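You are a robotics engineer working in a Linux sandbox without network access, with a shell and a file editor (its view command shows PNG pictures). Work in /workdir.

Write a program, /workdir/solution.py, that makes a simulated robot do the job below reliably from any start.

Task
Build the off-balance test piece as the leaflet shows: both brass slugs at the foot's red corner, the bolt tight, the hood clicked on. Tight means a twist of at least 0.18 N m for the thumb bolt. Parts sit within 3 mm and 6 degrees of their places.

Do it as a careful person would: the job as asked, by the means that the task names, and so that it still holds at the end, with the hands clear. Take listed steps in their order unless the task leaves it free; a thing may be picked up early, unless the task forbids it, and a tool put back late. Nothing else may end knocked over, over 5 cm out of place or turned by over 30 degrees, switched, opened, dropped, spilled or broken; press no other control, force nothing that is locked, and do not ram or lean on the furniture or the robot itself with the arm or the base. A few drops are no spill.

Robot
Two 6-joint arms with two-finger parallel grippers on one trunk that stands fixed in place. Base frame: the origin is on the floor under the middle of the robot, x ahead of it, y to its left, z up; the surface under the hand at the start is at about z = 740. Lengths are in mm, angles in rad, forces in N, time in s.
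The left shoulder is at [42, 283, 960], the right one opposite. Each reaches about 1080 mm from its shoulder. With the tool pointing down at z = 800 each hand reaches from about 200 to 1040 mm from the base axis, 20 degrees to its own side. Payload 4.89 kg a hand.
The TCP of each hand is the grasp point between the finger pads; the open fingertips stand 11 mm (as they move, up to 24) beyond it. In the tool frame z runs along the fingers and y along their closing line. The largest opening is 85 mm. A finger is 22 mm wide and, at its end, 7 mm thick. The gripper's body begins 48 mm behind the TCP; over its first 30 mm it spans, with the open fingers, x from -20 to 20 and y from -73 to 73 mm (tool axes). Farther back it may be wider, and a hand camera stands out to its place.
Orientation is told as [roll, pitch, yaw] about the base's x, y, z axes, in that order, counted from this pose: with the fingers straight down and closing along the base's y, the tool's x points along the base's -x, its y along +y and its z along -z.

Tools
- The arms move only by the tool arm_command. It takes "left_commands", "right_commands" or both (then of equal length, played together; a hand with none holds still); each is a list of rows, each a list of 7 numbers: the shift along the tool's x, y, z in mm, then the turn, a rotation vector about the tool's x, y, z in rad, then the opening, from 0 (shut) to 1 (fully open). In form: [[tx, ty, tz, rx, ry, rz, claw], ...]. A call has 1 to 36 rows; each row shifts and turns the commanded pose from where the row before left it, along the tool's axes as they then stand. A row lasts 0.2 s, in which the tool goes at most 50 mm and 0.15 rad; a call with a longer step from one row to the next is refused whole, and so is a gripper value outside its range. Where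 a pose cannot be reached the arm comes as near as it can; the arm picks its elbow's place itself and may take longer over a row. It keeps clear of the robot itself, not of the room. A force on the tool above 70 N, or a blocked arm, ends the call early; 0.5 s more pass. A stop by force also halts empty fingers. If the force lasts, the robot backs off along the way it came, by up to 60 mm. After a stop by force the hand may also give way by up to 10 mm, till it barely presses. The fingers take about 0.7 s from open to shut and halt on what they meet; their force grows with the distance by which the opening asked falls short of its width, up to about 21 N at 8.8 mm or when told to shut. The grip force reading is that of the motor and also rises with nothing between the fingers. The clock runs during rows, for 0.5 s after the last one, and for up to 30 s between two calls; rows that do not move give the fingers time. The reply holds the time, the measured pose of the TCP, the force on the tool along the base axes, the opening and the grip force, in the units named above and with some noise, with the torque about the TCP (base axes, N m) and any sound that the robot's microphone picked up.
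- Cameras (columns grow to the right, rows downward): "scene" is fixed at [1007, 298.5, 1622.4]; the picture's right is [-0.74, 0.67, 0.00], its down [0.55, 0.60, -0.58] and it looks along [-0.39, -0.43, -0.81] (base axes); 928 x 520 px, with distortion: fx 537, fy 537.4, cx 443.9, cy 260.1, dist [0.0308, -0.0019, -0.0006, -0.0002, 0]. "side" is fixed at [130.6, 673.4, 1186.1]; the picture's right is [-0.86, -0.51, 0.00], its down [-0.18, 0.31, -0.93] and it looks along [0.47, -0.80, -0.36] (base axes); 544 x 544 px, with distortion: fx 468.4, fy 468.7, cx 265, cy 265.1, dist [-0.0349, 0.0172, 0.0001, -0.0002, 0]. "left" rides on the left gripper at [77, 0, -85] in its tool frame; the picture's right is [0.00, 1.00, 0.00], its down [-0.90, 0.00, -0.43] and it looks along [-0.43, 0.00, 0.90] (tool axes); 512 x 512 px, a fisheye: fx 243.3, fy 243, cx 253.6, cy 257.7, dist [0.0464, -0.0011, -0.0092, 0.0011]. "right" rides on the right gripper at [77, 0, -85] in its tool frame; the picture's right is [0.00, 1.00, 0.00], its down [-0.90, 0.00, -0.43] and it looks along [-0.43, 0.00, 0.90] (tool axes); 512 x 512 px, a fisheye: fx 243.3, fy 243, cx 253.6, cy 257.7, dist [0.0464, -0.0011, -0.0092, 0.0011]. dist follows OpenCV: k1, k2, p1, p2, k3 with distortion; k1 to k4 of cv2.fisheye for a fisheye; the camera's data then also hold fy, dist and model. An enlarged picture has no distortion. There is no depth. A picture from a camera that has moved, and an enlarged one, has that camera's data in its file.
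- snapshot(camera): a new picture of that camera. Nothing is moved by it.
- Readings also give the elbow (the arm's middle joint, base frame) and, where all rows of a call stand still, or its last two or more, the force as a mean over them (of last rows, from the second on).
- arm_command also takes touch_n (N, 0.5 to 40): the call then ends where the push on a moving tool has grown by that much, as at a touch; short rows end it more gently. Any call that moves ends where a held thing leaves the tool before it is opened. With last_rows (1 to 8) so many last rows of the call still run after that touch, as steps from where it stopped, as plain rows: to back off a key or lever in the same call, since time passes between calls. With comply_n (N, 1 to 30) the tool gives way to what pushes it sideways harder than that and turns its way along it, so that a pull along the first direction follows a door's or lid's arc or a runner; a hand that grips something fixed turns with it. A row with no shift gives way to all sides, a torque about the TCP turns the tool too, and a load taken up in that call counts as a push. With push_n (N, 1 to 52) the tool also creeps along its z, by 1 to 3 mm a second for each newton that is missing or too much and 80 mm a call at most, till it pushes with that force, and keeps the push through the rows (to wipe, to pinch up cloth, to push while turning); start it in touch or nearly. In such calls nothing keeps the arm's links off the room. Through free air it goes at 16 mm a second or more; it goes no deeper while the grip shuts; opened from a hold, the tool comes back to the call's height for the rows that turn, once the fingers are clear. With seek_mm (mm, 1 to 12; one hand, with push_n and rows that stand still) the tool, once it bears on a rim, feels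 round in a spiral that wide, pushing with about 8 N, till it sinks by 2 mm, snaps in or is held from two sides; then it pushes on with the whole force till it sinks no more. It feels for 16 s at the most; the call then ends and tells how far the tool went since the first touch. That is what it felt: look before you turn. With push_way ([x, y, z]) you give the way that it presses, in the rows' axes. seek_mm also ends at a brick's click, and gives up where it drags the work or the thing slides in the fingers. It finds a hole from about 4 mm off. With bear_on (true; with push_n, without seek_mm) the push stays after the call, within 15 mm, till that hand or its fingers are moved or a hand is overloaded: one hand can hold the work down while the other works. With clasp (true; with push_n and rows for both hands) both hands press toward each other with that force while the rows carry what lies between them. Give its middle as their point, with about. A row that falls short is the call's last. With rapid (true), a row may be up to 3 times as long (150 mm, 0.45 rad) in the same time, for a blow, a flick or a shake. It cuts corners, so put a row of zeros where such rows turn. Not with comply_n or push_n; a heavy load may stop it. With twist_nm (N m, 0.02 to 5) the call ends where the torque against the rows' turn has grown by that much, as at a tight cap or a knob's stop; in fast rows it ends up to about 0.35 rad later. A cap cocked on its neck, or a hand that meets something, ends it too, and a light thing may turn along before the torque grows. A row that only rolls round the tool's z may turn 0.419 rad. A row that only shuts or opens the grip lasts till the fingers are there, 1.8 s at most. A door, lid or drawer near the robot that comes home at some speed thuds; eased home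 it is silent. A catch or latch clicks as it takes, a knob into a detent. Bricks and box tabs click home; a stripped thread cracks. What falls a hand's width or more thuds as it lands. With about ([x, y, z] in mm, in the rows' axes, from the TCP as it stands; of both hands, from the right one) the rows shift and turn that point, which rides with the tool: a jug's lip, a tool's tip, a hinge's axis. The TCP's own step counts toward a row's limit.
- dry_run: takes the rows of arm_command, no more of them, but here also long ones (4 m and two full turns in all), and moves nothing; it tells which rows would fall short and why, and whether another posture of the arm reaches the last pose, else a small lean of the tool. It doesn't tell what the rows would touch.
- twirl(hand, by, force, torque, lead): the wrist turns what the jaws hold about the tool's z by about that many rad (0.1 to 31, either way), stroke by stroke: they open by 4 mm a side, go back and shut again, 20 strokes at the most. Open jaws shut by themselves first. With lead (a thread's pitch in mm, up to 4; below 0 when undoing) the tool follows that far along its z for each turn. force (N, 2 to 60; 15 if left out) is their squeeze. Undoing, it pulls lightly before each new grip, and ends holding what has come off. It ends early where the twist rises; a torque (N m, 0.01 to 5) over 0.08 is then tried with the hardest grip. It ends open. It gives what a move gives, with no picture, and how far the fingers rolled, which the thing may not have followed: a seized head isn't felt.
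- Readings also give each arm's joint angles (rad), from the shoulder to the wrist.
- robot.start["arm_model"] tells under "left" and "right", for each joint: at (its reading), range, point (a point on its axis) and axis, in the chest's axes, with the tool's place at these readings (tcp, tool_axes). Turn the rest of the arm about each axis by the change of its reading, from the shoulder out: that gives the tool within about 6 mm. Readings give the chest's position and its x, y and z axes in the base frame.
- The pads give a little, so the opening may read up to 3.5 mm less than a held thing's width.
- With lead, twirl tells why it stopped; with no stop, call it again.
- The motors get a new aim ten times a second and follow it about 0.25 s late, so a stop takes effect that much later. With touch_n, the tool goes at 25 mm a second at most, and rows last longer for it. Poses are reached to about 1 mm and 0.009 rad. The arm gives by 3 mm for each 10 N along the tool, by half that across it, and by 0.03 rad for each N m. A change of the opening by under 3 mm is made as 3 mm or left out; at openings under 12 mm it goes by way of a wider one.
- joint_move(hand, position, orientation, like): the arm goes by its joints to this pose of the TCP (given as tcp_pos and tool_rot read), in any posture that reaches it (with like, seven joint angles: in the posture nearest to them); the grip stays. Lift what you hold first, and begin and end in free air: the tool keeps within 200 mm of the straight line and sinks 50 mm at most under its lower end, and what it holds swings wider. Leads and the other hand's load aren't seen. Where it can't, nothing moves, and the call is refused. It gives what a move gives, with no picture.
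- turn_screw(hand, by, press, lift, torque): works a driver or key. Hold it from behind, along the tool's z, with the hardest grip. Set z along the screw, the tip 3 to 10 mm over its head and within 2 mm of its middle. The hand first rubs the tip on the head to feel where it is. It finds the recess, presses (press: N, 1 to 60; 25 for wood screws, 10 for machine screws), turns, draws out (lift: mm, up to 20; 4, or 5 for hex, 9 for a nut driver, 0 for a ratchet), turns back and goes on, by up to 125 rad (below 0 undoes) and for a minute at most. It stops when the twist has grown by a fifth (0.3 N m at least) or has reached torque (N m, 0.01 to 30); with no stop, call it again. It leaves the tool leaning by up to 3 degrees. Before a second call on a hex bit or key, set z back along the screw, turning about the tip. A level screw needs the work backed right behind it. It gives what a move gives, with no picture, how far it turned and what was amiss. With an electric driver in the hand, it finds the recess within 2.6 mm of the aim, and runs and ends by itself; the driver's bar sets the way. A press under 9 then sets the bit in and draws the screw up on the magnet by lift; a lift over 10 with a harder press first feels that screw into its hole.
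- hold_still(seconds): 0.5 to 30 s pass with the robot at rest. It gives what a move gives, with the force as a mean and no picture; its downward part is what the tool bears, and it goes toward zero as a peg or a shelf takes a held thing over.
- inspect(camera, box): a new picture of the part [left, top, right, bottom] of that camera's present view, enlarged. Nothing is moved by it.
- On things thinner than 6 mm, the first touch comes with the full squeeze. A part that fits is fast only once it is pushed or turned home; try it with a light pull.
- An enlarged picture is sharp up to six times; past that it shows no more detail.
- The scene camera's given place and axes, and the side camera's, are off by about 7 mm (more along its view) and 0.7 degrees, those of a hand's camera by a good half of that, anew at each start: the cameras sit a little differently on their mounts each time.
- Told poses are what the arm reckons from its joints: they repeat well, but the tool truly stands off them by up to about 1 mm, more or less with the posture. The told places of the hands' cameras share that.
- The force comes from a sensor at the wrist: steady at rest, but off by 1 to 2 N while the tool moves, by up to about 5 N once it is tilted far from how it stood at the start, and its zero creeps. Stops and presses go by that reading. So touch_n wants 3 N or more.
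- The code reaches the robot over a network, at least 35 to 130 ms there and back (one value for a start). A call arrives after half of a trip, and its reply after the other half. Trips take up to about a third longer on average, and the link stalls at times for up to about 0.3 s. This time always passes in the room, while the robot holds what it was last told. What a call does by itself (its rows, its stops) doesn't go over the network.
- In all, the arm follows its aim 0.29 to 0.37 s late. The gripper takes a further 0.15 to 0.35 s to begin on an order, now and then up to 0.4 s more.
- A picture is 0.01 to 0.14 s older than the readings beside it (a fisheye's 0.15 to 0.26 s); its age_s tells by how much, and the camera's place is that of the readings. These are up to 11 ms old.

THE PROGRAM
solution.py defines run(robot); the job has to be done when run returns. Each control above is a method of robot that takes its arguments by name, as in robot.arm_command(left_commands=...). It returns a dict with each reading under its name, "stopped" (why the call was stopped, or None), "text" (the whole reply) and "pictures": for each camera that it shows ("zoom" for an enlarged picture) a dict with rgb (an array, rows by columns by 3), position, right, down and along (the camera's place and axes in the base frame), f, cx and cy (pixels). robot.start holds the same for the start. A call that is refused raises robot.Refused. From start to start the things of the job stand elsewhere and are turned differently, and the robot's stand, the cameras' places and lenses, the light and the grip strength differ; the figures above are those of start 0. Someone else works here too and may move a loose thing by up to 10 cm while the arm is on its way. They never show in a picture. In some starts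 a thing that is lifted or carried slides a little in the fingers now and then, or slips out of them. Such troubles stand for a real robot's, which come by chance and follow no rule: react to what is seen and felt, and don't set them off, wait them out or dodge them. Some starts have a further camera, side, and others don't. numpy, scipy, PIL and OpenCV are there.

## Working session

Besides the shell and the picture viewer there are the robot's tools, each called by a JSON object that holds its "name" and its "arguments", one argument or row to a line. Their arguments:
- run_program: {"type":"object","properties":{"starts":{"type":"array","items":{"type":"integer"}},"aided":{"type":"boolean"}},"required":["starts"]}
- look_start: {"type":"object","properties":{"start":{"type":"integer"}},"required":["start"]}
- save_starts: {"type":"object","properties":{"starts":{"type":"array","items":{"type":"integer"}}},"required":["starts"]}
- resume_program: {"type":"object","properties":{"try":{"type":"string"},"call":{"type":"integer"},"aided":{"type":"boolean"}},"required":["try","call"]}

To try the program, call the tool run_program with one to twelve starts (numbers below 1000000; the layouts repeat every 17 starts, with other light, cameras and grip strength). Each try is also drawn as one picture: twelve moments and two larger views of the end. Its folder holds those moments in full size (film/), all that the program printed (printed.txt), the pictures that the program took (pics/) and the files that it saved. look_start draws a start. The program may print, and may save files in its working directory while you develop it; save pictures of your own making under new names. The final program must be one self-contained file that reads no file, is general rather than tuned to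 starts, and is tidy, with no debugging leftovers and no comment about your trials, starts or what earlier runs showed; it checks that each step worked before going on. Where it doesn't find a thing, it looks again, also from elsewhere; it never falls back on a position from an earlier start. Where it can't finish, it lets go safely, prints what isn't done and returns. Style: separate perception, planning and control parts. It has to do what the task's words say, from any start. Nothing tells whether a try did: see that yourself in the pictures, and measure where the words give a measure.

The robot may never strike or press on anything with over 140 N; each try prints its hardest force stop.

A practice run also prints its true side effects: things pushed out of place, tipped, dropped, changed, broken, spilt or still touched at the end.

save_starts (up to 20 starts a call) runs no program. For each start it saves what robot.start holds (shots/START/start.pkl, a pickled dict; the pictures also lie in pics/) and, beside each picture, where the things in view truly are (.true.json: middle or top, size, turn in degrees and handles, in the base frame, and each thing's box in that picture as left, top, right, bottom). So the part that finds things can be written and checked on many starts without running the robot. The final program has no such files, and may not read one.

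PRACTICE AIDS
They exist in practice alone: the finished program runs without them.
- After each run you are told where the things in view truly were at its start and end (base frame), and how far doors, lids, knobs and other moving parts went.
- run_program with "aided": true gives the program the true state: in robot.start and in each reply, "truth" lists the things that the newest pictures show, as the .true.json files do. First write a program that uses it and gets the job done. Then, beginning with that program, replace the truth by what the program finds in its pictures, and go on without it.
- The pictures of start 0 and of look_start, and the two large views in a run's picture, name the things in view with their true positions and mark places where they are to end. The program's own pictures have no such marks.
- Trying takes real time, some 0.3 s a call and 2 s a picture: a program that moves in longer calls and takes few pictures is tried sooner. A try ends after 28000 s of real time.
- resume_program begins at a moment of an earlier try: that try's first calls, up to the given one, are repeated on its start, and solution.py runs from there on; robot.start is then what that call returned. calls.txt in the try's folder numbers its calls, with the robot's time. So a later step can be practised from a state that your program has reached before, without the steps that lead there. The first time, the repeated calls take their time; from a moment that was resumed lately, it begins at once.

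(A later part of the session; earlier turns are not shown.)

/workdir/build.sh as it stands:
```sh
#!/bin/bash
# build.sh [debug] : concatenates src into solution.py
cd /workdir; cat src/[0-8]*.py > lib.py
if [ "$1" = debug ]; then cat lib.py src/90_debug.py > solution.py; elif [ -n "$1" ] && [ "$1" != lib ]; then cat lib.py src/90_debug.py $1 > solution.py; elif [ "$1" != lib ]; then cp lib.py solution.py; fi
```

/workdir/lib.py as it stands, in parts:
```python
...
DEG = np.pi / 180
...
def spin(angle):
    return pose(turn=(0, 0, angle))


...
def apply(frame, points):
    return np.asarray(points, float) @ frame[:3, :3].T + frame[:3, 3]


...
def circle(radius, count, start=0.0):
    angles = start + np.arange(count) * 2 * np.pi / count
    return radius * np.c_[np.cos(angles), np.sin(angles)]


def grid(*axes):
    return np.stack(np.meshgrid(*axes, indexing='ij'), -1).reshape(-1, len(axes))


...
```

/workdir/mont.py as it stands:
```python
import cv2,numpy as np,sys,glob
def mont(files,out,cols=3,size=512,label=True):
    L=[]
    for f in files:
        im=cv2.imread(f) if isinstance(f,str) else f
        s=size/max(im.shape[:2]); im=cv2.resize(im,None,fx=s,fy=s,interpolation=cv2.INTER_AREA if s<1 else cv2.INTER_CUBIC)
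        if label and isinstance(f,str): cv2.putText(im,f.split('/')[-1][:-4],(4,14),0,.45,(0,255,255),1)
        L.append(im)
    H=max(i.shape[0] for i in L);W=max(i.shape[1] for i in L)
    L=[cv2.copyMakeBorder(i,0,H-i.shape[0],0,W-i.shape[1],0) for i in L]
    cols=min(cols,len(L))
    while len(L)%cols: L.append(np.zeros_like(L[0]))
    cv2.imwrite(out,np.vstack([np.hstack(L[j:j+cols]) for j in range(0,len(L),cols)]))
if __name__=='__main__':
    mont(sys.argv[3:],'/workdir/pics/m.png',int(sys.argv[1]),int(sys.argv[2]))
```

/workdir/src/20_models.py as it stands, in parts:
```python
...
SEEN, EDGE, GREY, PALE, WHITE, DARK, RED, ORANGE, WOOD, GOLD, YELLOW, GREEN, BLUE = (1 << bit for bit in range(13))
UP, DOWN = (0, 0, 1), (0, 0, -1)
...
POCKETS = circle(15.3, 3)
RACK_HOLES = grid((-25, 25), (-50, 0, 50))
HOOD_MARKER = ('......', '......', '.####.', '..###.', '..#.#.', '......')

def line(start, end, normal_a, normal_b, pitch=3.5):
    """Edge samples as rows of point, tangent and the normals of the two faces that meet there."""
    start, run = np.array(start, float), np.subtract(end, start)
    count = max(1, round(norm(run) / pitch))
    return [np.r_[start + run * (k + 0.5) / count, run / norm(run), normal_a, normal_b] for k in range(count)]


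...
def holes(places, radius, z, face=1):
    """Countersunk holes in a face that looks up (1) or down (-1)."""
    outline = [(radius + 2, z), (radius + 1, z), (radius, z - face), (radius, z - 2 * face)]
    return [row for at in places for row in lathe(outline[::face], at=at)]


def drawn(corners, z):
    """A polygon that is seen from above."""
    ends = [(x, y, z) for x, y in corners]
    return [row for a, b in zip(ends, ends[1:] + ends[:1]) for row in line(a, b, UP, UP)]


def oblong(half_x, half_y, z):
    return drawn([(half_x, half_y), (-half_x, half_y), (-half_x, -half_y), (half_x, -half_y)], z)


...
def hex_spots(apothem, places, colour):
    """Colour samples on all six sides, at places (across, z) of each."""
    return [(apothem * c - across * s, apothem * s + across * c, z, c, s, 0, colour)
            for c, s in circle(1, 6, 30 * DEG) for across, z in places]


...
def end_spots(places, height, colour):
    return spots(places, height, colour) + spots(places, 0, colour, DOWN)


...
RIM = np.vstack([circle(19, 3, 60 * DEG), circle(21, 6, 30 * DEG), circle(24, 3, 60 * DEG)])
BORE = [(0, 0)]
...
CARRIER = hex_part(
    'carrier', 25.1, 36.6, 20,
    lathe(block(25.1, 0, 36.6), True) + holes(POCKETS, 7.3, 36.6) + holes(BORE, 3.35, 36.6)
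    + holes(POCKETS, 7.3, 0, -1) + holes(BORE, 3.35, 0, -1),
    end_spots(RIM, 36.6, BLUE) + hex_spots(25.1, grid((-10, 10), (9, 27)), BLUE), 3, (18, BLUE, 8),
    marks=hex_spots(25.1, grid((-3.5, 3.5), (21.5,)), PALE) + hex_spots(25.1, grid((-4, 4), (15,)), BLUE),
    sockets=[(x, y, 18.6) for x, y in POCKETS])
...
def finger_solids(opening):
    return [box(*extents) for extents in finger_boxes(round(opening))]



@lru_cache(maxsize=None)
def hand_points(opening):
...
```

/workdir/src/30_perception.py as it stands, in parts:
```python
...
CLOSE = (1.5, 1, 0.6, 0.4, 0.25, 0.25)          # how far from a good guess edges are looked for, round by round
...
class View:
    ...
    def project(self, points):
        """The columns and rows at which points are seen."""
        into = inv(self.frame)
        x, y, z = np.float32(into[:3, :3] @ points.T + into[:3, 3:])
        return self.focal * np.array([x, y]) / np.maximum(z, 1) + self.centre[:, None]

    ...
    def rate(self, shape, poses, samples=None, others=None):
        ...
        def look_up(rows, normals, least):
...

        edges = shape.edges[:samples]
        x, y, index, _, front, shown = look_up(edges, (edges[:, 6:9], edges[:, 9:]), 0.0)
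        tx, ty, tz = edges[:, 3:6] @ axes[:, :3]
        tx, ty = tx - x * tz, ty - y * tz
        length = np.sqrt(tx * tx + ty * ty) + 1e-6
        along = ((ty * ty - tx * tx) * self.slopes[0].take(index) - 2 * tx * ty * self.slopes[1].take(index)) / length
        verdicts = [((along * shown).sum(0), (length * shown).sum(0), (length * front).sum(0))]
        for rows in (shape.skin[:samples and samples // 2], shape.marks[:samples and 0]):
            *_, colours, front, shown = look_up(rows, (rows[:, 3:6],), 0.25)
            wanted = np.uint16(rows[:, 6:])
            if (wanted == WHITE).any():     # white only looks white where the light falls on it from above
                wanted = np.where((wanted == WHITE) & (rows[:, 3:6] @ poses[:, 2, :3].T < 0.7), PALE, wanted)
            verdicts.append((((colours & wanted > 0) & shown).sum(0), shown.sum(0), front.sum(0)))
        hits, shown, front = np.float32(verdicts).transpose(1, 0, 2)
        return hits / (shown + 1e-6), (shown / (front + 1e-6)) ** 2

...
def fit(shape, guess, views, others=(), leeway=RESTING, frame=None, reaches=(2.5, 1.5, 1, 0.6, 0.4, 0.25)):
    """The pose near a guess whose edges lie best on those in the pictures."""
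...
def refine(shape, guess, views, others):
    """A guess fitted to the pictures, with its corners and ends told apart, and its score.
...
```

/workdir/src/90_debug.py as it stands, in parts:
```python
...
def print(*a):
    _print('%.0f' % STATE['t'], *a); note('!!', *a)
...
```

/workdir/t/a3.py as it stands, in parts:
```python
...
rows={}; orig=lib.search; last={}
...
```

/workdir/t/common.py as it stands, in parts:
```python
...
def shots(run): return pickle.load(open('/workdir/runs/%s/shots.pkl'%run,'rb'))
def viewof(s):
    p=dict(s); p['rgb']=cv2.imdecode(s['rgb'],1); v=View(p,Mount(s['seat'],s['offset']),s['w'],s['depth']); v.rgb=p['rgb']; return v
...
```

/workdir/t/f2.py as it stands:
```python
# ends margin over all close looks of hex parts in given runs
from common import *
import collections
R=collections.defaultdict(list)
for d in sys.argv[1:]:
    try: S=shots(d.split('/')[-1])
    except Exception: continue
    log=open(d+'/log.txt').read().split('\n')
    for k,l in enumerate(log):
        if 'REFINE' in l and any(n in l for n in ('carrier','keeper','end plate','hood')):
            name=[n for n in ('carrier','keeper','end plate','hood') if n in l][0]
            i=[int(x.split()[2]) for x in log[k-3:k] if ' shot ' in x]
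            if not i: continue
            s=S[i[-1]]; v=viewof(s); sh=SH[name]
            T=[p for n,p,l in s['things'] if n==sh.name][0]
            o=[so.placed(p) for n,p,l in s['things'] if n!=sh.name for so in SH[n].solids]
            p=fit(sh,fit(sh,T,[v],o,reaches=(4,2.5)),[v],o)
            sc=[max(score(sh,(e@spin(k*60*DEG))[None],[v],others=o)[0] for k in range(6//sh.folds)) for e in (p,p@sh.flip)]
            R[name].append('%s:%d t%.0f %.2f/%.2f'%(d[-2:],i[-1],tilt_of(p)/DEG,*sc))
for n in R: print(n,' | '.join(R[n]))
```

View /workdir/pics/m.png

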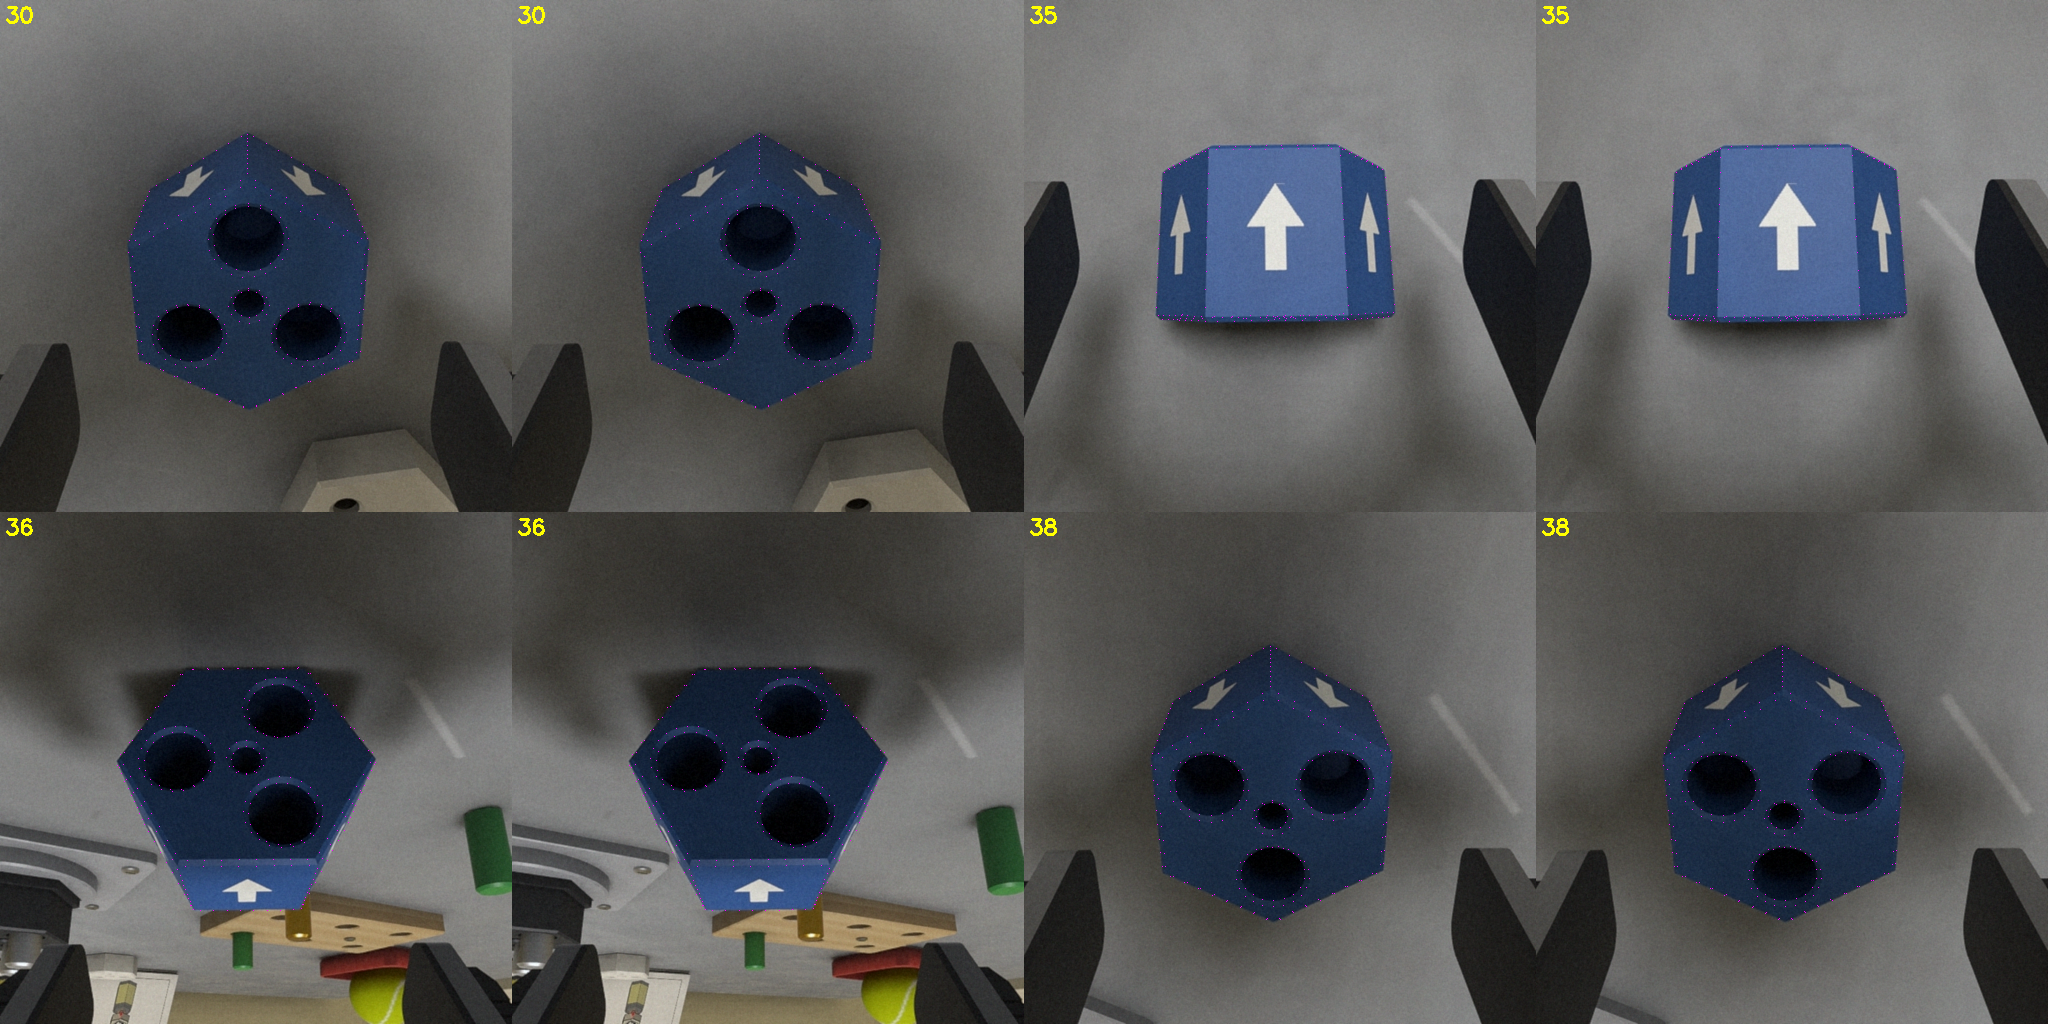

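```bash
cd /workdir && python3 - <<'EOF'
p='src/30_perception.py'; s=open(p).read()
s=s.replace("""        for rows in (shape.skin[:samples and samples // 2], shape.marks[:samples and 0]):
            *_, colours, front, shown = look_up(rows, (rows[:, 3:6],), 0.25)
""","""        for rows, least in ((shape.skin[:samples and samples // 2], 0.25), (shape.marks[:samples and 0], 0.12)):
            *_, colours, front, shown = look_up(rows, (rows[:, 3:6],), least)
""")
open(p,'w').write(s)
p='src/20_models.py'; s=open(p).read()
s=s.replace("marks=hex_spots(25.1, grid((-3.5, 3.5), (21.5,)), PALE) + hex_spots(25.1, grid((-4, 4), (15,)), BLUE),","marks=hex_spots(25.1, grid((-3.5, 3.5), (21,)), PALE) + hex_spots(25.1, grid((-4, 4), (15.3,)), BLUE),")
open(p,'w').write(s)
EOF
./build.sh lib; cd t; python3 f2.py ../runs/014_start* | head -3; cat a3.py
```

```text
carrier 34:31 t0 0.68/0.40 | 39:31 t0 0.36/0.32 | 39:33 t0 0.60/0.52 | 41:31 t0 0.65/0.57 | 42:31 t0 0.63/0.51 | 43:35 t0 0.63/0.52 | 44:33 t0 0.60/0.41 | 45:31 t0 0.67/0.51 | 47:34 t0 0.66/0.50 | 48:30 t0 0.58/0.47 | 48:31 t180 0.70/0.70 | 48:32 t0 0.59/0.48 | 48:33 t180 0.69/0.69 | 48:35 t90 0.41/0.67 | 48:36 t90 0.64/0.33 | 48:38 t0 0.59/0.48 | 50:32 t0 0.56/0.52 | 52:31 t0 0.62/0.58
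keeper 34:43 t0 0.53/0.32 | 39:45 t0 0.60/0.35 | 41:43 t0 0.64/0.37 | 42:43 t0 0.61/0.34 | 43:49 t0 0.67/0.39 | 44:45 t0 0.64/0.37 | 45:49 t0 0.62/0.35 | 47:46 t0 0.62/0.36 | 48:50 t0 0.65/0.37 | 50:44 t0 0.62/0.37 | 52:43 t0 0.52/0.30
end plate 34:60 t0 0.54/0.29 | 34:64 t0 0.54/0.29 | 39:51 t0 0.58/0.31 | 41:49 t0 0.56/0.30 | 42:49 t0 0.57/0.30 | 43:55 t0 0.54/0.29 | 44:51 t180 0.07/0.07 | 44:55 t0 0.58/0.31 | 45:55 t0 0.54/0.28 | 47:52 t0 0.60/0.32 | 48:56 t0 0.58/0.31 | 50:50 t0 0.57/0.30 | 52:49 t0 0.56/0.29
from common import *
import lib
rows={}; orig=lib.search; last={}
def spy(shape,*a,**k):
    t=time.time(); r=orig(shape,*a,**k); last[shape]=(r,time.time()-t); return r
lib.search=spy
ims=[]; maps=[]
for d in RUNS[int(sys.argv[1]):int(sys.argv[2])]:
    S,M,V,f=loadcal(d); T=truths(S); V=[v for v in V if v.tag=='survey']; t0=time.time()
    b=Bench(); b.things=[Thing(NEST,search(NEST,V,patch(f[:3,3],1),(0,),Relief())[0][1],False),Thing(FOOT,f,False)]
    b.take_stock(V); dt=time.time()-t0
    for sh,t in T:
        if sh is not FOOT and not any(x.shape is sh and norm(x.middle-apply(t,sh.middle))<6 for x in b.things): print('MISSED',d[-2:],sh.name,t[:3,3])
    for sh in PARTS:
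        for s,p in last[sh][0]:
            m=apply(p,sh.middle); e=min(norm(apply(t,sh.middle)-m) for k,t in T if k is sh)
            ok=not any(Thing(sh,p).overlaps(x) for x in b.things if x.shape is not sh and (x.loose or not x.shape.sockets or sh.folds))
            if e>14 and ok:
                rows.setdefault(sh.name+' false',[]).append((s,0))
                if s>.29 and len(ims)<24:
                    print('  false',d[-2:],sh.name,'%.2f'%s,m,'tilt %.0f'%(tilt_of(p)/DEG)); vs=([v for v in V if v.shows(m[None])[0]]*2)[:2]; ims+=[draw(v,[(sh,p)],3,(m,70)) for v in vs]
        for x in b.things:
            if x.shape is sh:
                tt=min((t for k,t in T if k is sh),key=lambda t:norm(apply(t,sh.middle)-x.middle))
                if sh.folds and not sh.reversible and (tilt_of(x.pose)>.1 or abs(wrap(sh.folds*turn_of(inv(tt)@x.pose)[2]))/sh.folds>.1): print('  TURNED',d[-2:],sh.name)
                rows.setdefault(sh.name,[]).append((max(s for s,p in last[sh][0] if p is x.pose),norm(apply(tt,sh.middle)-x.middle)))
    h=b.skyline().heights; im=cv2.applyColorMap(np.uint8(((h-740)*2+(h>740)*40).clip(0,255)),cv2.COLORMAP_JET); im[(h<=740)&b.bare]=128; maps.append(im[::-1,::-1].copy())
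    pickle.dump((b.bare,[(t.shape.name,t.pose,t.loose) for t in b.things]),open('t/bench%s.pkl'%d[-2:],'wb'))
print('time %.1f'%dt,{k.name[:6]:round(v[1],1) for k,v in last.items()})
for k,v in rows.items():
    v=np.array(v); print('%-22s n %3d score min %.2f med %.2f max %.2f  err med %.2f max %.2f'%(k,len(v),v[:,0].min(),np.median(v[:,0]),v[:,0].max(),np.median(v[:,1]),v[:,1].max()))
mont(maps,'pics/map%s.png'%sys.argv[1],3,600)
if ims: mont(ims,'pics/false%s.png'%sys.argv[1],8,210)
```

```bash
cd /workdir/t; cat > f3.py <<'EOF'
from common import *
ims=[]
for run,i in (('014_start48',35),('014_start34',31),('014_start44',33),('014_start48',30)):
    s=shots(run)[i]; v=viewof(s); sh=CARRIER
    T=[p for n,p,l in s['things'] if n==sh.name][0]
    _,p=refine(sh,fit(sh,T,[v],(),reaches=(4,2.5)),[v],()); p=fit(sh,p,[v],(),(3,3,3,.03,.03,.03),reaches=CLOSE)
    best=max(range(6),key=lambda k:(p@spin((30+60*k)*DEG))[:3,0]@(v.eye-p[:3,3]))
    F=p@spin((30+60*best)*DEG)
    z,y=np.meshgrid(np.arange(36.6,0,-1/16),np.arange(-12,12,1/16),indexing='ij')
    u=v.project(apply(F,np.c_[np.full(y.size,25.1),y.ravel(),z.ravel()])).reshape(2,*y.shape)
    im=cv2.remap(v.rgb,np.float32(u[0]),np.float32(u[1]),cv2.INTER_CUBIC)[...,::-1].copy()
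    g=im[...,2].astype(float); m=g>(g[200:400,180:200].mean()+g[200:400,20:60].mean())/2
    w=m.sum(1)/32
    print(run,i,[(round(zz,1),round(ww,2)) for zz,ww in zip(z[::12,0],w[::12]) if ww>0])
    ims.append(im)
cv2.imwrite('/workdir/pics/m.png',np.hstack(ims))
EOF
python3 f3.py | sed 's/np.float64//g'
```

```text
014_start48 35 [((27.6), (0.31)), ((26.8), (0.78)), ((26.1), (1.28)), ((25.4), (1.81)), ((24.6), (2.38)), ((23.8), (2.81)), ((23.1), (3.31)), ((22.4), (3.81)), ((21.6), (4.31)), ((20.8), (4.88)), ((20.1), (5.34)), ((19.4), (5.84)), ((18.6), (2.22)), ((17.8), (2.22)), ((17.1), (2.22)), ((16.4), (2.22)), ((15.6), (2.22)), ((14.8), (2.22)), ((14.1), (2.22)), ((13.4), (2.22)), ((12.6), (2.22)), ((11.9), (2.22)), ((11.1), (2.22)), ((10.4), (2.22))]
014_start34 31 [((26.1), (0.47)), ((25.4), (0.97)), ((24.6), (1.5)), ((23.8), (2.03)), ((23.1), (2.47)), ((22.4), (3.03)), ((21.6), (3.5)), ((20.8), (4.0)), ((20.1), (4.47)), ((19.4), (5.03)), ((18.6), (5.62)), ((17.8), (5.88)), ((17.1), (2.16)), ((16.4), (2.19)), ((15.6), (2.19)), ((14.8), (2.19)), ((14.1), (2.19)), ((13.4), (2.16)), ((12.6), (2.16)), ((11.9), (2.16)), ((11.1), (2.16)), ((10.4), (2.16)), ((9.6), (2.19)), ((8.9), (2.03))]
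014_start44 33 [((26.1), (0.41)), ((25.4), (0.88)), ((24.6), (1.41)), ((23.8), (1.97)), ((23.1), (2.47)), ((22.4), (2.97)), ((21.6), (3.47)), ((20.8), (3.94)), ((20.1), (4.47)), ((19.4), (5.03)), ((18.6), (5.59)), ((17.8), (5.84)), ((17.1), (2.28)), ((16.4), (2.22)), ((15.6), (2.22)), ((14.8), (2.22)), ((14.1), (2.22)), ((13.4), (2.22)), ((12.6), (2.22)), ((11.9), (2.19)), ((11.1), (2.22)), ((10.4), (2.22)), ((9.6), (2.19)), ((8.9), (2.09))]
014_start48 30 [((26.1), (0.41)), ((25.4), (0.78)), ((24.6), (1.41)), ((23.8), (1.91)), ((23.1), (2.38)), ((22.4), (2.88)), ((21.6), (3.34)), ((20.8), (3.88)), ((20.1), (4.38)), ((19.4), (5.0)), ((18.6), (5.47)), ((17.8), (5.75)), ((17.1), (3.47)), ((16.4), (2.22)), ((15.6), (2.25)), ((14.8), (2.25)), ((14.1), (2.25)), ((13.4), (2.22)), ((12.6), (2.22)), ((11.9), (2.22)), ((11.1), (2.25)), ((10.4), (2.25)), ((9.6), (2.22)), ((8.9), (2.19)), ((8.1), (0.28))]
```

```bash
cd /workdir && python3 - <<'EOF'
p='src/20_models.py'; s=open(p).read()
s=s.replace('''def drawn(corners, z):
    """A polygon that is seen from above."""
    ends = [(x, y, z) for x, y in corners]
    return [row for a, b in zip(ends, ends[1:] + ends[:1]) for row in line(a, b, UP, UP)]


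def oblong(half_x, half_y, z):
    return drawn([(half_x, half_y), (-half_x, half_y), (-half_x, -half_y), (half_x, -half_y)], z)
''','''def drawn(corners, normal):
    """A polygon on a face."""
    return [row for a, b in zip(corners, corners[1:] + corners[:1]) for row in line(a, b, normal, normal)]


def oblong(half_x, half_y, z):
    return drawn([(half_x, half_y, z), (-half_x, half_y, z), (-half_x, -half_y, z), (half_x, -half_y, z)], UP)


def hex_drawn(apothem, corners):
    """A polygon on all six sides, with corners at places (across, z) of each."""
    return [row for c, s in circle(1, 6, 30 * DEG) for row in drawn(
        [(apothem * c - across * s, apothem * s + across * c, z) for across, z in corners], (c, s, 0))]
''')
s=s.replace("""    + holes(POCKETS, 7.3, 0, -1) + holes(BORE, 3.35, 0, -1),
    end_spots(RIM, 36.6, BLUE)""","""    + holes(POCKETS, 7.3, 0, -1) + holes(BORE, 3.35, 0, -1) + hex_drawn(25.4, ARROW),
    end_spots(RIM, 36.6, BLUE)""")
s=s.replace("marks=hex_spots(25.1, grid((-3.5, 3.5), (21,)), PALE) + hex_spots(25.1, grid((-4, 4), (15.3,)), BLUE),","marks=hex_spots(25.4, grid((-3.6, 3.6), (20.8,)), PALE) + hex_spots(25.4, grid((-3.8, 3.8), (15.8,)), BLUE),")
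s=s.replace("HOOD_MARKER =","ARROW = ((0, 28), (6, 19.1), (2.2, 19.1), (2.2, 10), (-2.2, 10), (-2.2, 19.1), (-6, 19.1))\nHOOD_MARKER =")
s=s.replace("round(opening))]\n\n\n\n@lru","round(opening))]\n\n\n@lru")
open(p,'w').write(s)
EOF
./build.sh lib; cd t; python3 f2.py ../runs/014_start* | head -1; cd ..; (python3 t/a3.py 0 9 > t/a3a.txt 2>&1 &  python3 t/a3.py 9 18 > t/a3b.txt 2>&1; wait); cat t/a3a.txt t/a3b.txt
```

```text
carrier 34:31 t0 0.67/0.34 | 39:31 t0 0.42/0.31 | 39:33 t0 0.67/0.39 | 41:31 t0 0.65/0.37 | 42:31 t0 0.66/0.38 | 43:35 t0 0.62/0.43 | 44:33 t0 0.63/0.33 | 45:31 t0 0.66/0.34 | 47:34 t0 0.65/0.34 | 48:30 t0 0.61/0.43 | 48:31 t180 0.70/0.70 | 48:32 t0 0.62/0.47 | 48:33 t180 0.69/0.69 | 48:35 t90 0.33/0.69 | 48:36 t90 0.63/0.33 | 48:38 t0 0.63/0.36 | 50:32 t0 0.63/0.47 | 52:31 t0 0.66/0.45
  false 19 end plate 0.32 [ 537.88 -149.3   788.4 ] tilt 180
  false 19 aluminium slug 0.33 [ 525.39 -150.93  785.25] tilt 90
  false 19 aluminium slug 0.32 [ 502.68 -110.35  753.25] tilt 90
  false 19 aluminium slug 0.30 [ 546.63 -135.83  785.25] tilt 90
  false 19 aluminium slug 0.29 [ 532.55 -162.48  781.62] tilt 90
  false 20 aluminium slug 0.30 [501.82 -14.85 757.62] tilt 90
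  false 23 aluminium slug 0.30 [ 821.85 -193.7   751.25] tilt 90
  false 29 aluminium slug 0.34 [682.73 629.56 747.25] tilt 90
  false 29 aluminium slug 0.30 [503.99 -14.74 753.25] tilt 90
  false 29 aluminium slug 0.30 [527.32 -24.23 778.  ] tilt 90
  false 31 aluminium slug 0.34 [983.68 -32.32 747.25] tilt 90
  false 31 aluminium slug 0.30 [983.77 -38.79 747.25] tilt 90
time 33.3 {'rack': 1.9, 'bolt s': 1.2, 'sleeve': 1.9, 'carrie': 3.8, 'hood': 3.2, 'keeper': 4.5, 'end pl': 4.0, 'bolt': 1.6, 'brass ': 2.0, 'green ': 2.9, 'alumin': 5.4}
sleeve                 n   9 score min 0.50 med 0.60 max 0.66  err med 0.95 max 1.79
carrier false          n  11 score min 0.06 med 0.07 max 0.09  err med 0.00 max 0.00
carrier                n   9 score min 0.41 med 0.52 max 0.58  err med 1.12 max 2.13
hood                   n   9 score min 0.50 med 0.63 max 0.72  err med 0.67 max 1.12
keeper false           n  20 score min 0.02 med 0.08 max 0.12  err med 0.00 max 0.00
keeper                 n   9 score min 0.46 med 0.55 max 0.59  err med 1.41 max 2.63
end plate false        n  13 score min 0.06 med 0.13 max 0.32  err med 0.00 max 0.00
end plate              n   9 score min 0.45 med 0.55 max 0.58  err med 0.94 max 1.44
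bolt false             n  12 score min 0.07 med 0.12 max 0.17  err med 0.00 max 0.00
bolt                   n   9 score min 0.41 med 0.44 max 0.52  err med 1.95 max 3.77
brass slug false       n  21 score min -0.00 med 0.04 max 0.08  err med 0.00 max 0.00
brass slug             n  18 score min 0.39 med 0.52 max 0.71  err med 1.02 max 1.99
green slug             n  18 score min 0.36 med 0.60 max 0.70  err med 0.90 max 2.11
aluminium slug false   n  84 score min 0.14 med 0.23 max 0.34  err med 0.00 max 0.00
aluminium slug         n  18 score min 0.32 med 0.47 max 0.55  err med 0.75 max 2.32
green slug false       n  14 score min 0.01 med 0.02 max 0.04  err med 0.00 max 0.00
sleeve false           n   5 score min 0.10 med 0.16 max 0.23  err med 0.00 max 0.00
  false 25 aluminium slug 0.31 [517.49 653.44 747.25] tilt 90
  false 26 aluminium slug 0.31 [ 271.18 -336.31  747.25] tilt 90
  false 28 aluminium slug 0.30 [262.39 336.98 747.25] tilt 90
  false 30 aluminium slug 0.30 [319.62 604.65 747.25] tilt 90
time 28.3 {'rack': 1.7, 'bolt s': 1.6, 'sleeve': 2.2, 'carrie': 3.6, 'hood': 2.2, 'keeper': 3.4, 'end pl': 2.7, 'bolt': 2.0, 'brass ': 2.0, 'green ': 2.0, 'alumin': 4.2}
sleeve false           n   2 score min 0.17 med 0.18 max 0.19  err med 0.00 max 0.00
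sleeve                 n   9 score min 0.57 med 0.63 max 0.71  err med 0.75 max 1.46
carrier                n   9 score min 0.46 med 0.51 max 0.63  err med 0.71 max 0.95
hood                   n   9 score min 0.57 med 0.66 max 0.72  err med 0.41 max 1.33
keeper false           n  18 score min 0.03 med 0.10 max 0.12  err med 0.00 max 0.00
keeper                 n   9 score min 0.52 med 0.57 max 0.61  err med 1.06 max 1.65
end plate false        n  11 score min 0.08 med 0.18 max 0.24  err med 0.00 max 0.00
end plate              n   9 score min 0.52 med 0.59 max 0.62  err med 0.59 max 1.31
bolt false             n   7 score min 0.10 med 0.15 max 0.18  err med 0.00 max 0.00
bolt                   n   9 score min 0.40 med 0.47 max 0.54  err med 1.16 max 2.20
brass slug false       n  24 score min 0.00 med 0.03 max 0.13  err med 0.00 max 0.00
brass slug             n  18 score min 0.29 med 0.53 max 0.63  err med 0.79 max 1.91
green slug false       n   9 score min 0.01 med 0.02 max 0.13  err med 0.00 max 0.00
green slug             n  18 score min 0.41 med 0.63 max 0.68  err med 0.69 max 1.32
aluminium slug false   n  86 score min 0.10 med 0.21 max 0.31  err med 0.00 max 0.00
aluminium slug         n  18 score min 0.41 med 0.48 max 0.53  err med 0.85 max 1.82
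carrier false          n  16 score min 0.04 med 0.09 max 0.10  err med 0.00 max 0.00
```

```bash
cd /workdir; sed -n '/STEP sleeve/,/STEP end plate/p' runs/014_start34/log.txt | cut -c1-190
```

```text
 315.4 ==== STEP sleeve
 315.4 PLAN sleeve [ 823.6 -277.5  781.3] right final w 56 tilts 0 0 q7 [-25.9   1.5]
 320.5     l 19  [ 450.4  549.4 1051. ] F [0.3, -0.3, 0.1] Tz 0.0 w 63.2  
 325.5     r 18  [ 823.1 -277.3  862.1] F [0.1, -0.4, 0.6] Tz -0.01 w 69.1  
 325.5   shot 46 look_closely
 325.5 REFINE sleeve 0.76 [-0.3  0.2 -0.  -0.   0.   0.3] tilt 0.0
 325.5 TRUE [ 824.  -277.1  781.3] [([824.0, -278.0, 781.0], 35.0, 0)]
 325.5 PLAN sleeve [ 824.  -277.1  781.3] right final w 56 tilts 0 0 q7 [-26.    1.5]
 328.8     r 10 {'touch_n': 5} [ 823.8 -277.1  817.7] F [0.1, -0.6, 0.6] Tz 0.01 w 69.1  
 330.8     r 1  [ 823.8 -277.2  817.9] F [0.1, -1.3, 0.2] Tz 0.0 w 56.1  
 333.7     r 21  [727.9 -99.8 880.2] F [0.9, -1.6, 0.5] Tz -0.01 w 12.7 row 11 (right the held thing left the tool 
 333.7 !! the sleeve is not in the fingers
 335.5     r 1  [727.7 -99.8 880.2] F [0.1, -0.9, 0.5] Tz 0.01 w 68.8  
 337.2     r 4  [727.5 -99.9 925.9] F [0.4, -0.8, 0.2] Tz -0.02 w 68.8  
 338.6     r 1  [727.6 -99.9 925.8] F [0.2, -0.8, -0.2] Tz -0.02 w 85.2  
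 344.1     r 23  [764.8 -35.7 969.5] F [0.1, -1.3, 0.5] Tz 0.0 w 85.2  
 344.1   shot 47 look_round
 349.7     r 22  [652.9 -99.6 970.4] F [0.6, -0.5, 0.1] Tz -0.01 w 85.2  
 349.7   shot 48 look_round
 355.2     r 22  [ 764.5 -164.2  970.4] F [-0.6, -0.7, 0.5] Tz -0.01 w 85.2  
 355.2   shot 49 look_round
 355.2 STOCK missing [] sle[ 742 -232  768]90 bol[794 -41 749]84 end[ 478 -205  750]0 hoo[592 -71 754]0
 355.2 PLAN sleeve [ 742.4 -232.5  768. ] right table [ 570.  -340.   822.6] w 64.66323014923807 tilts 45 45 q7 [44.1  6.8]
 377.9     r 15  [ 738.9 -243.3  822.6] F [0.6, -1.4, -0.7] Tz -0.11 w 78.4  
 377.9   shot 50 look_closely
 377.9 REFINE sleeve 0.78 [ 0. -0.  0.  0. -0.  0.] tilt 90.0
 377.9 TRUE [ 742.  -232.5  768. ] [([742.0, -233.0, 768.0], -21.0, 90)]
 377.9 PLAN sleeve [ 742.  -232.5  768. ] right table [ 570.  -340.   822.6] w 64.66323014923807 tilts 45 45 q7 [44.1  6.8]
 387.1     r 12 {'touch_n': 5} [ 737.3 -242.2  778.1] F [0.5, -1.2, -0.8] Tz -0.08 w 78.4  
 389.1     r 1  [ 737.4 -242.1  778.4] F [0.9, -1.3, -0.8] Tz -0.13 w 64.8  
 394.2     r 21  [ 559.  -338.8  784.2] F [1.9, -1.5, 2.8] Tz 0.21 w 64.8  
 394.2   shot 51 hover
 394.2 INHAND sleeve [-0.2  0.1  2.2  0.1  0.1  0. ] edges 0.39
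 394.2 GOAL [0. 0. 0. 0. 0. 0.]
 395.9     r 3  [ 557.9 -339.6  784. ] F [2.4, -1.0, 2.9] Tz 0.13 w 64.8  
 398.2     r 7 {'touch_n': 6} [ 558.2 -339.3  770.9] F [2.0, -1.4, 5.9] Tz 0.17 w 64.8  
 398.2 LOWER True [ 0.1  0.2 -0.8 -0.3 -0.2 -0.2]
 399.6     r 1  [ 558.2 -339.3  769.7] F [2.0, -1.5, 3.3] Tz 0.21 w 77.5  
 401.2     r 4  [ 558.1 -339.3  814.4] F [1.3, -1.2, 2.5] Tz 0.17 w 77.5  
 401.2 PLAN sleeve [ 570.  -340.   781.3] right final w 56 tilts 0 0 q7 [-23.9   1.5]
 404.8     r 13  [ 569.2 -340.   862.4] F [-0.6, -0.7, 0.5] Tz 0.0 w 69.8  
 404.8   shot 52 look_closely
 404.8 REFINE sleeve 0.78 [-0.2  0.2 -0.  -0.   0.   0.1] tilt 180.0
 404.8 TRUE [ 567.6 -339.   781.3] [([568.0, -339.0, 781.0], -150.0, 180)]
 404.8 PLAN sleeve [ 567.6 -339.   781.3] right final w 56 tilts 0 0 q7 [-23.7   1.5]
 408.4     r 12 {'touch_n': 5} [ 567.5 -338.6  818.3] F [0.0, -0.9, 1.4] Tz 0.03 w 69.8  
 410.7     r 1  [ 567.5 -338.6  818.4] F [-0.4, -1.2, 1.1] Tz 0.02 w 56.1  
 416.0     r 22  [644.2  51.8 925.1] F [-0.2, -1.6, 0.5] Tz 0.0 w 56.1  
 416.0   shot 53 hover
 416.0 INHAND sleeve [ 1.9  0.1  6.8 -0.1  0.   0. ] edges 0.56
 416.0 GOAL [ 0.7  0.   0.  -0.  -0.   1.3]
 417.7     r 3  [645.9  51.8 924.9] F [0.1, -1.1, 0.2] Tz 0.0 w 56.1  
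 419.3     r 34 {'touch_n': 6} [646.3  51.3 922. ] F [0.0, -0.7, 1.7] Tz 0.0 w 56.1 row 5 (right TOUCH 
 420.8     r 3 {'push_n': 8, 'comply_n': 2} [646.4  51.3 921.7] F [-0.8, -0.7, 8.9] Tz -0.02 w 56.1  
 422.0     r 33 {'touch_n': 6, 'comply_n': 3} [646.4  51.7 920.8] F [-0.3, -0.9, 0.1] Tz 0.0 w 56.1 row 4 (right TOUCH 
 429.7     r 3 {'push_n': 8, 'seek_mm': 3} [645.3  50.7 845.3] F [0.1, -1.3, 1.5] Tz 0.01 w 56.1 row 3 (right it sank and bears again, or is held from two sides ['the right tool went since t
 431.0     r 3 {'touch_n': 6, 'comply_n': 3} [645.3  50.7 845.3] F [0.4, -0.7, 1.6] Tz 0.0 w 56.1 row 3 (right TOUCH 
 431.0 LOWER False [-0.5 -1.7  2.2 -0.5 -0.6 -0.5]
 434.1     r 11  [646.3  51.6 932.8] F [0.3, -0.5, 0.2] Tz -0.01 w 56.1  
 434.1   shot 54 hover
 434.1 INHAND sleeve [ 0.7  0.1 -1.4 -0.1  0.6 -0. ] edges 0.57
 434.1 GOAL [ 0.2  0.3  0.  -0.  -0.   0.8]
 435.9     r 3  [645.1  51.3 932.8] F [0.3, -0.9, 0.3] Tz 0.01 w 56.1  
 438.2     r 36 {'touch_n': 6} [645.5  51.3 918.6] F [0.1, -1.3, 0.0] Tz 0.0 w 56.1 row 8 (right TOUCH 
 439.6     r 3 {'push_n': 8, 'comply_n': 2} [645.3  51.6 909.2] F [-0.2, -1.7, 0.3] Tz 0.0 w 56.1  
 441.5     r 29 {'touch_n': 6, 'comply_n': 3} [645.1  51.5 900.1] F [-0.2, -1.5, 0.1] Tz -0.02 w 56.1 row 7 (right TOUCH 
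 462.9     r 3 {'push_n': 8, 'seek_mm': 3} [644.7  50.  844.8] F [-4.5, -0.7, 9.8] Tz -0.03 w 56.1  ['the right tool went since the first touch: [-0.3, -1.1, -0.5]']
 464.3     r 3 {'touch_n': 6, 'comply_n': 3} [644.8  49.8 844.8] F [-0.7, -1.0, 2.2] Tz -0.01 w 56.1 row 3 (right TOUCH 
 464.3 LOWER False [-0.9 -2.3  3.1 -0.2 -0.2 -0.1]
 467.4     r 11  [646.8  51.7 931.8] F [-0.2, -1.3, 0.2] Tz 0.0 w 56.1  
 467.4   shot 55 hover
 467.4 INHAND sleeve [-0.3  0.3  0.2 -0.2 -0.2 -0. ] edges 0.62
 467.4 GOAL [ 0.7  0.4  0.  -0.   0.   0.8]
 469.1     r 3  [646.   52.1 931.7] F [0.5, -0.8, -0.3] Tz 0.0 w 56.1  
 472.9     r 36 {'touch_n': 6} [646.1  51.1 899.8] F [-0.5, -1.4, 0.2] Tz 0.0 w 56.1 row 16 (right TOUCH 
 474.4     r 3 {'push_n': 8, 'comply_n': 2} [645.6  51.3 892.4] F [-0.9, -2.5, 1.0] Tz -0.03 w 56.1  
 478.0     r 22 {'touch_n': 6, 'comply_n': 3} [645.9  51.5 863. ] F [-0.5, -2.3, 0.4] Tz -0.02 w 56.1 row 15 (right TOUCH 
 496.6     r 3 {'push_n': 8, 'seek_mm': 3} [643.5  49.  844.8] F [1.8, 0.4, 8.8] Tz -0.08 w 56.1  ['the right tool went since the first touch: [-2.2, -1.8, -0.5]']
 498.0     r 3 {'touch_n': 6, 'comply_n': 3} [643.8  48.9 844.7] F [1.2, -0.4, 1.8] Tz 0.01 w 56.1 row 3 (right TOUCH 
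 498.0 LOWER False [-2.6 -3.1  2.8 -0.   0.   0.2]
 498.0 !! the sleeve does not go into its place
 503.7     r 24  [ 569.4 -339.5  839.9] F [-0.1, -1.0, 0.6] Tz 0.02 w 56.1  
 503.7   shot 56 hover
 503.7 INHAND sleeve [-1.6  0.2  1.6 -0.1 -0.9  0.1] edges 0.75
 503.7 GOAL [ 0.  0.  0. -0. -0. -0.]
 505.4     r 3  [ 568.9 -339.   839.2] F [-0.1, -0.9, 0.6] Tz 0.0 w 56.1  
 507.9     r 7 {'touch_n': 6} [ 569.4 -339.   826.8] F [-0.2, -1.1, 1.5] Tz 0.01 w 56.1 row 7 (right TOUCH 
 507.9 LOWER True [ 0.9  0.5  1.3  0.2 -0.2 -0.1]
 509.3     r 1  [ 568.5 -339.   826.9] F [0.1, -1.0, 0.2] Tz -0.01 w 68.8  
 510.9     r 4  [ 568.1 -338.9  871.6] F [-0.1, -0.5, -0.4] Tz -0.01 w 68.8  
 510.9 PLAN sleeve [ 567.6 -339.   781.3] right final w 56 tilts 0 0 q7 [-23.7   1.5]
 513.3     r 7  [ 568.1 -338.8  862.4] F [-0.1, -1.4, 1.1] Tz 0.01 w 68.8  
 513.3   shot 57 look_closely
 513.3 REFINE sleeve 0.78 [-0.1  0.1 -0.  -0.   0.   0.2] tilt 180.0
 513.3 TRUE [ 568.6 -338.8  781.3] [([570.0, -339.0, 782.0], -150.0, 179)]
 513.3 PLAN sleeve [ 568.6 -338.8  781.3] right final w 56 tilts 0 0 q7 [-23.8   1.5]
 516.7     r 11 {'touch_n': 5} [ 567.9 -338.4  818.1] F [-0.2, -0.6, 0.6] Tz 0.01 w 68.8  
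 519.0     r 1  [ 568.  -338.5  818.4] F [-0.4, -0.7, 0.9] Tz 0.02 w 56.1  
 524.3     r 22  [642.9  50.5 926.2] F [-0.2, -1.0, -0.3] Tz 0.0 w 56.1  
 524.3   shot 58 hover
 524.3 INHAND sleeve [ 0.2  0.3 -0.8 -0.1 -0.2  0.1] edges 0.67
 524.3 GOAL [-0.3 -0.3 -0.  -0.   0.   1.2]
 526.1     r 3  [644.   50.5 926.2] F [-0.1, -0.9, 0.3] Tz 0.0 w 56.1  
 534.1     r 36 {'touch_n': 6} [644.2  49.9 836.6] F [-1.9, -4.6, 1.5] Tz -0.03 w 56.1  
 535.4     r 2 {'touch_n': 6} [643.8  49.8 836.4] F [0.1, -1.8, 1.8] Tz -0.02 w 56.1 row 2 (right TOUCH 
 535.4 LOWER True [-0.1 -0.6  1.  -0.2 -0.2 -0.4]
 536.8     r 1  [644.9  50.8 836.4] F [-0.2, -1.0, 0.8] Tz -0.01 w 68.8  
 538.4     r 4  [644.2  49.7 881.2] F [-0.1, -1.0, -0.3] Tz -0.01 w 68.8  
 538.4   shot 59 confirm
 538.4 SITS True sleeve 0.80 [ 80.  98. 100.] [-0.   0.3  0.1 -0.1 -0.   1. ]
 538.4 ==== STEP end plate
```

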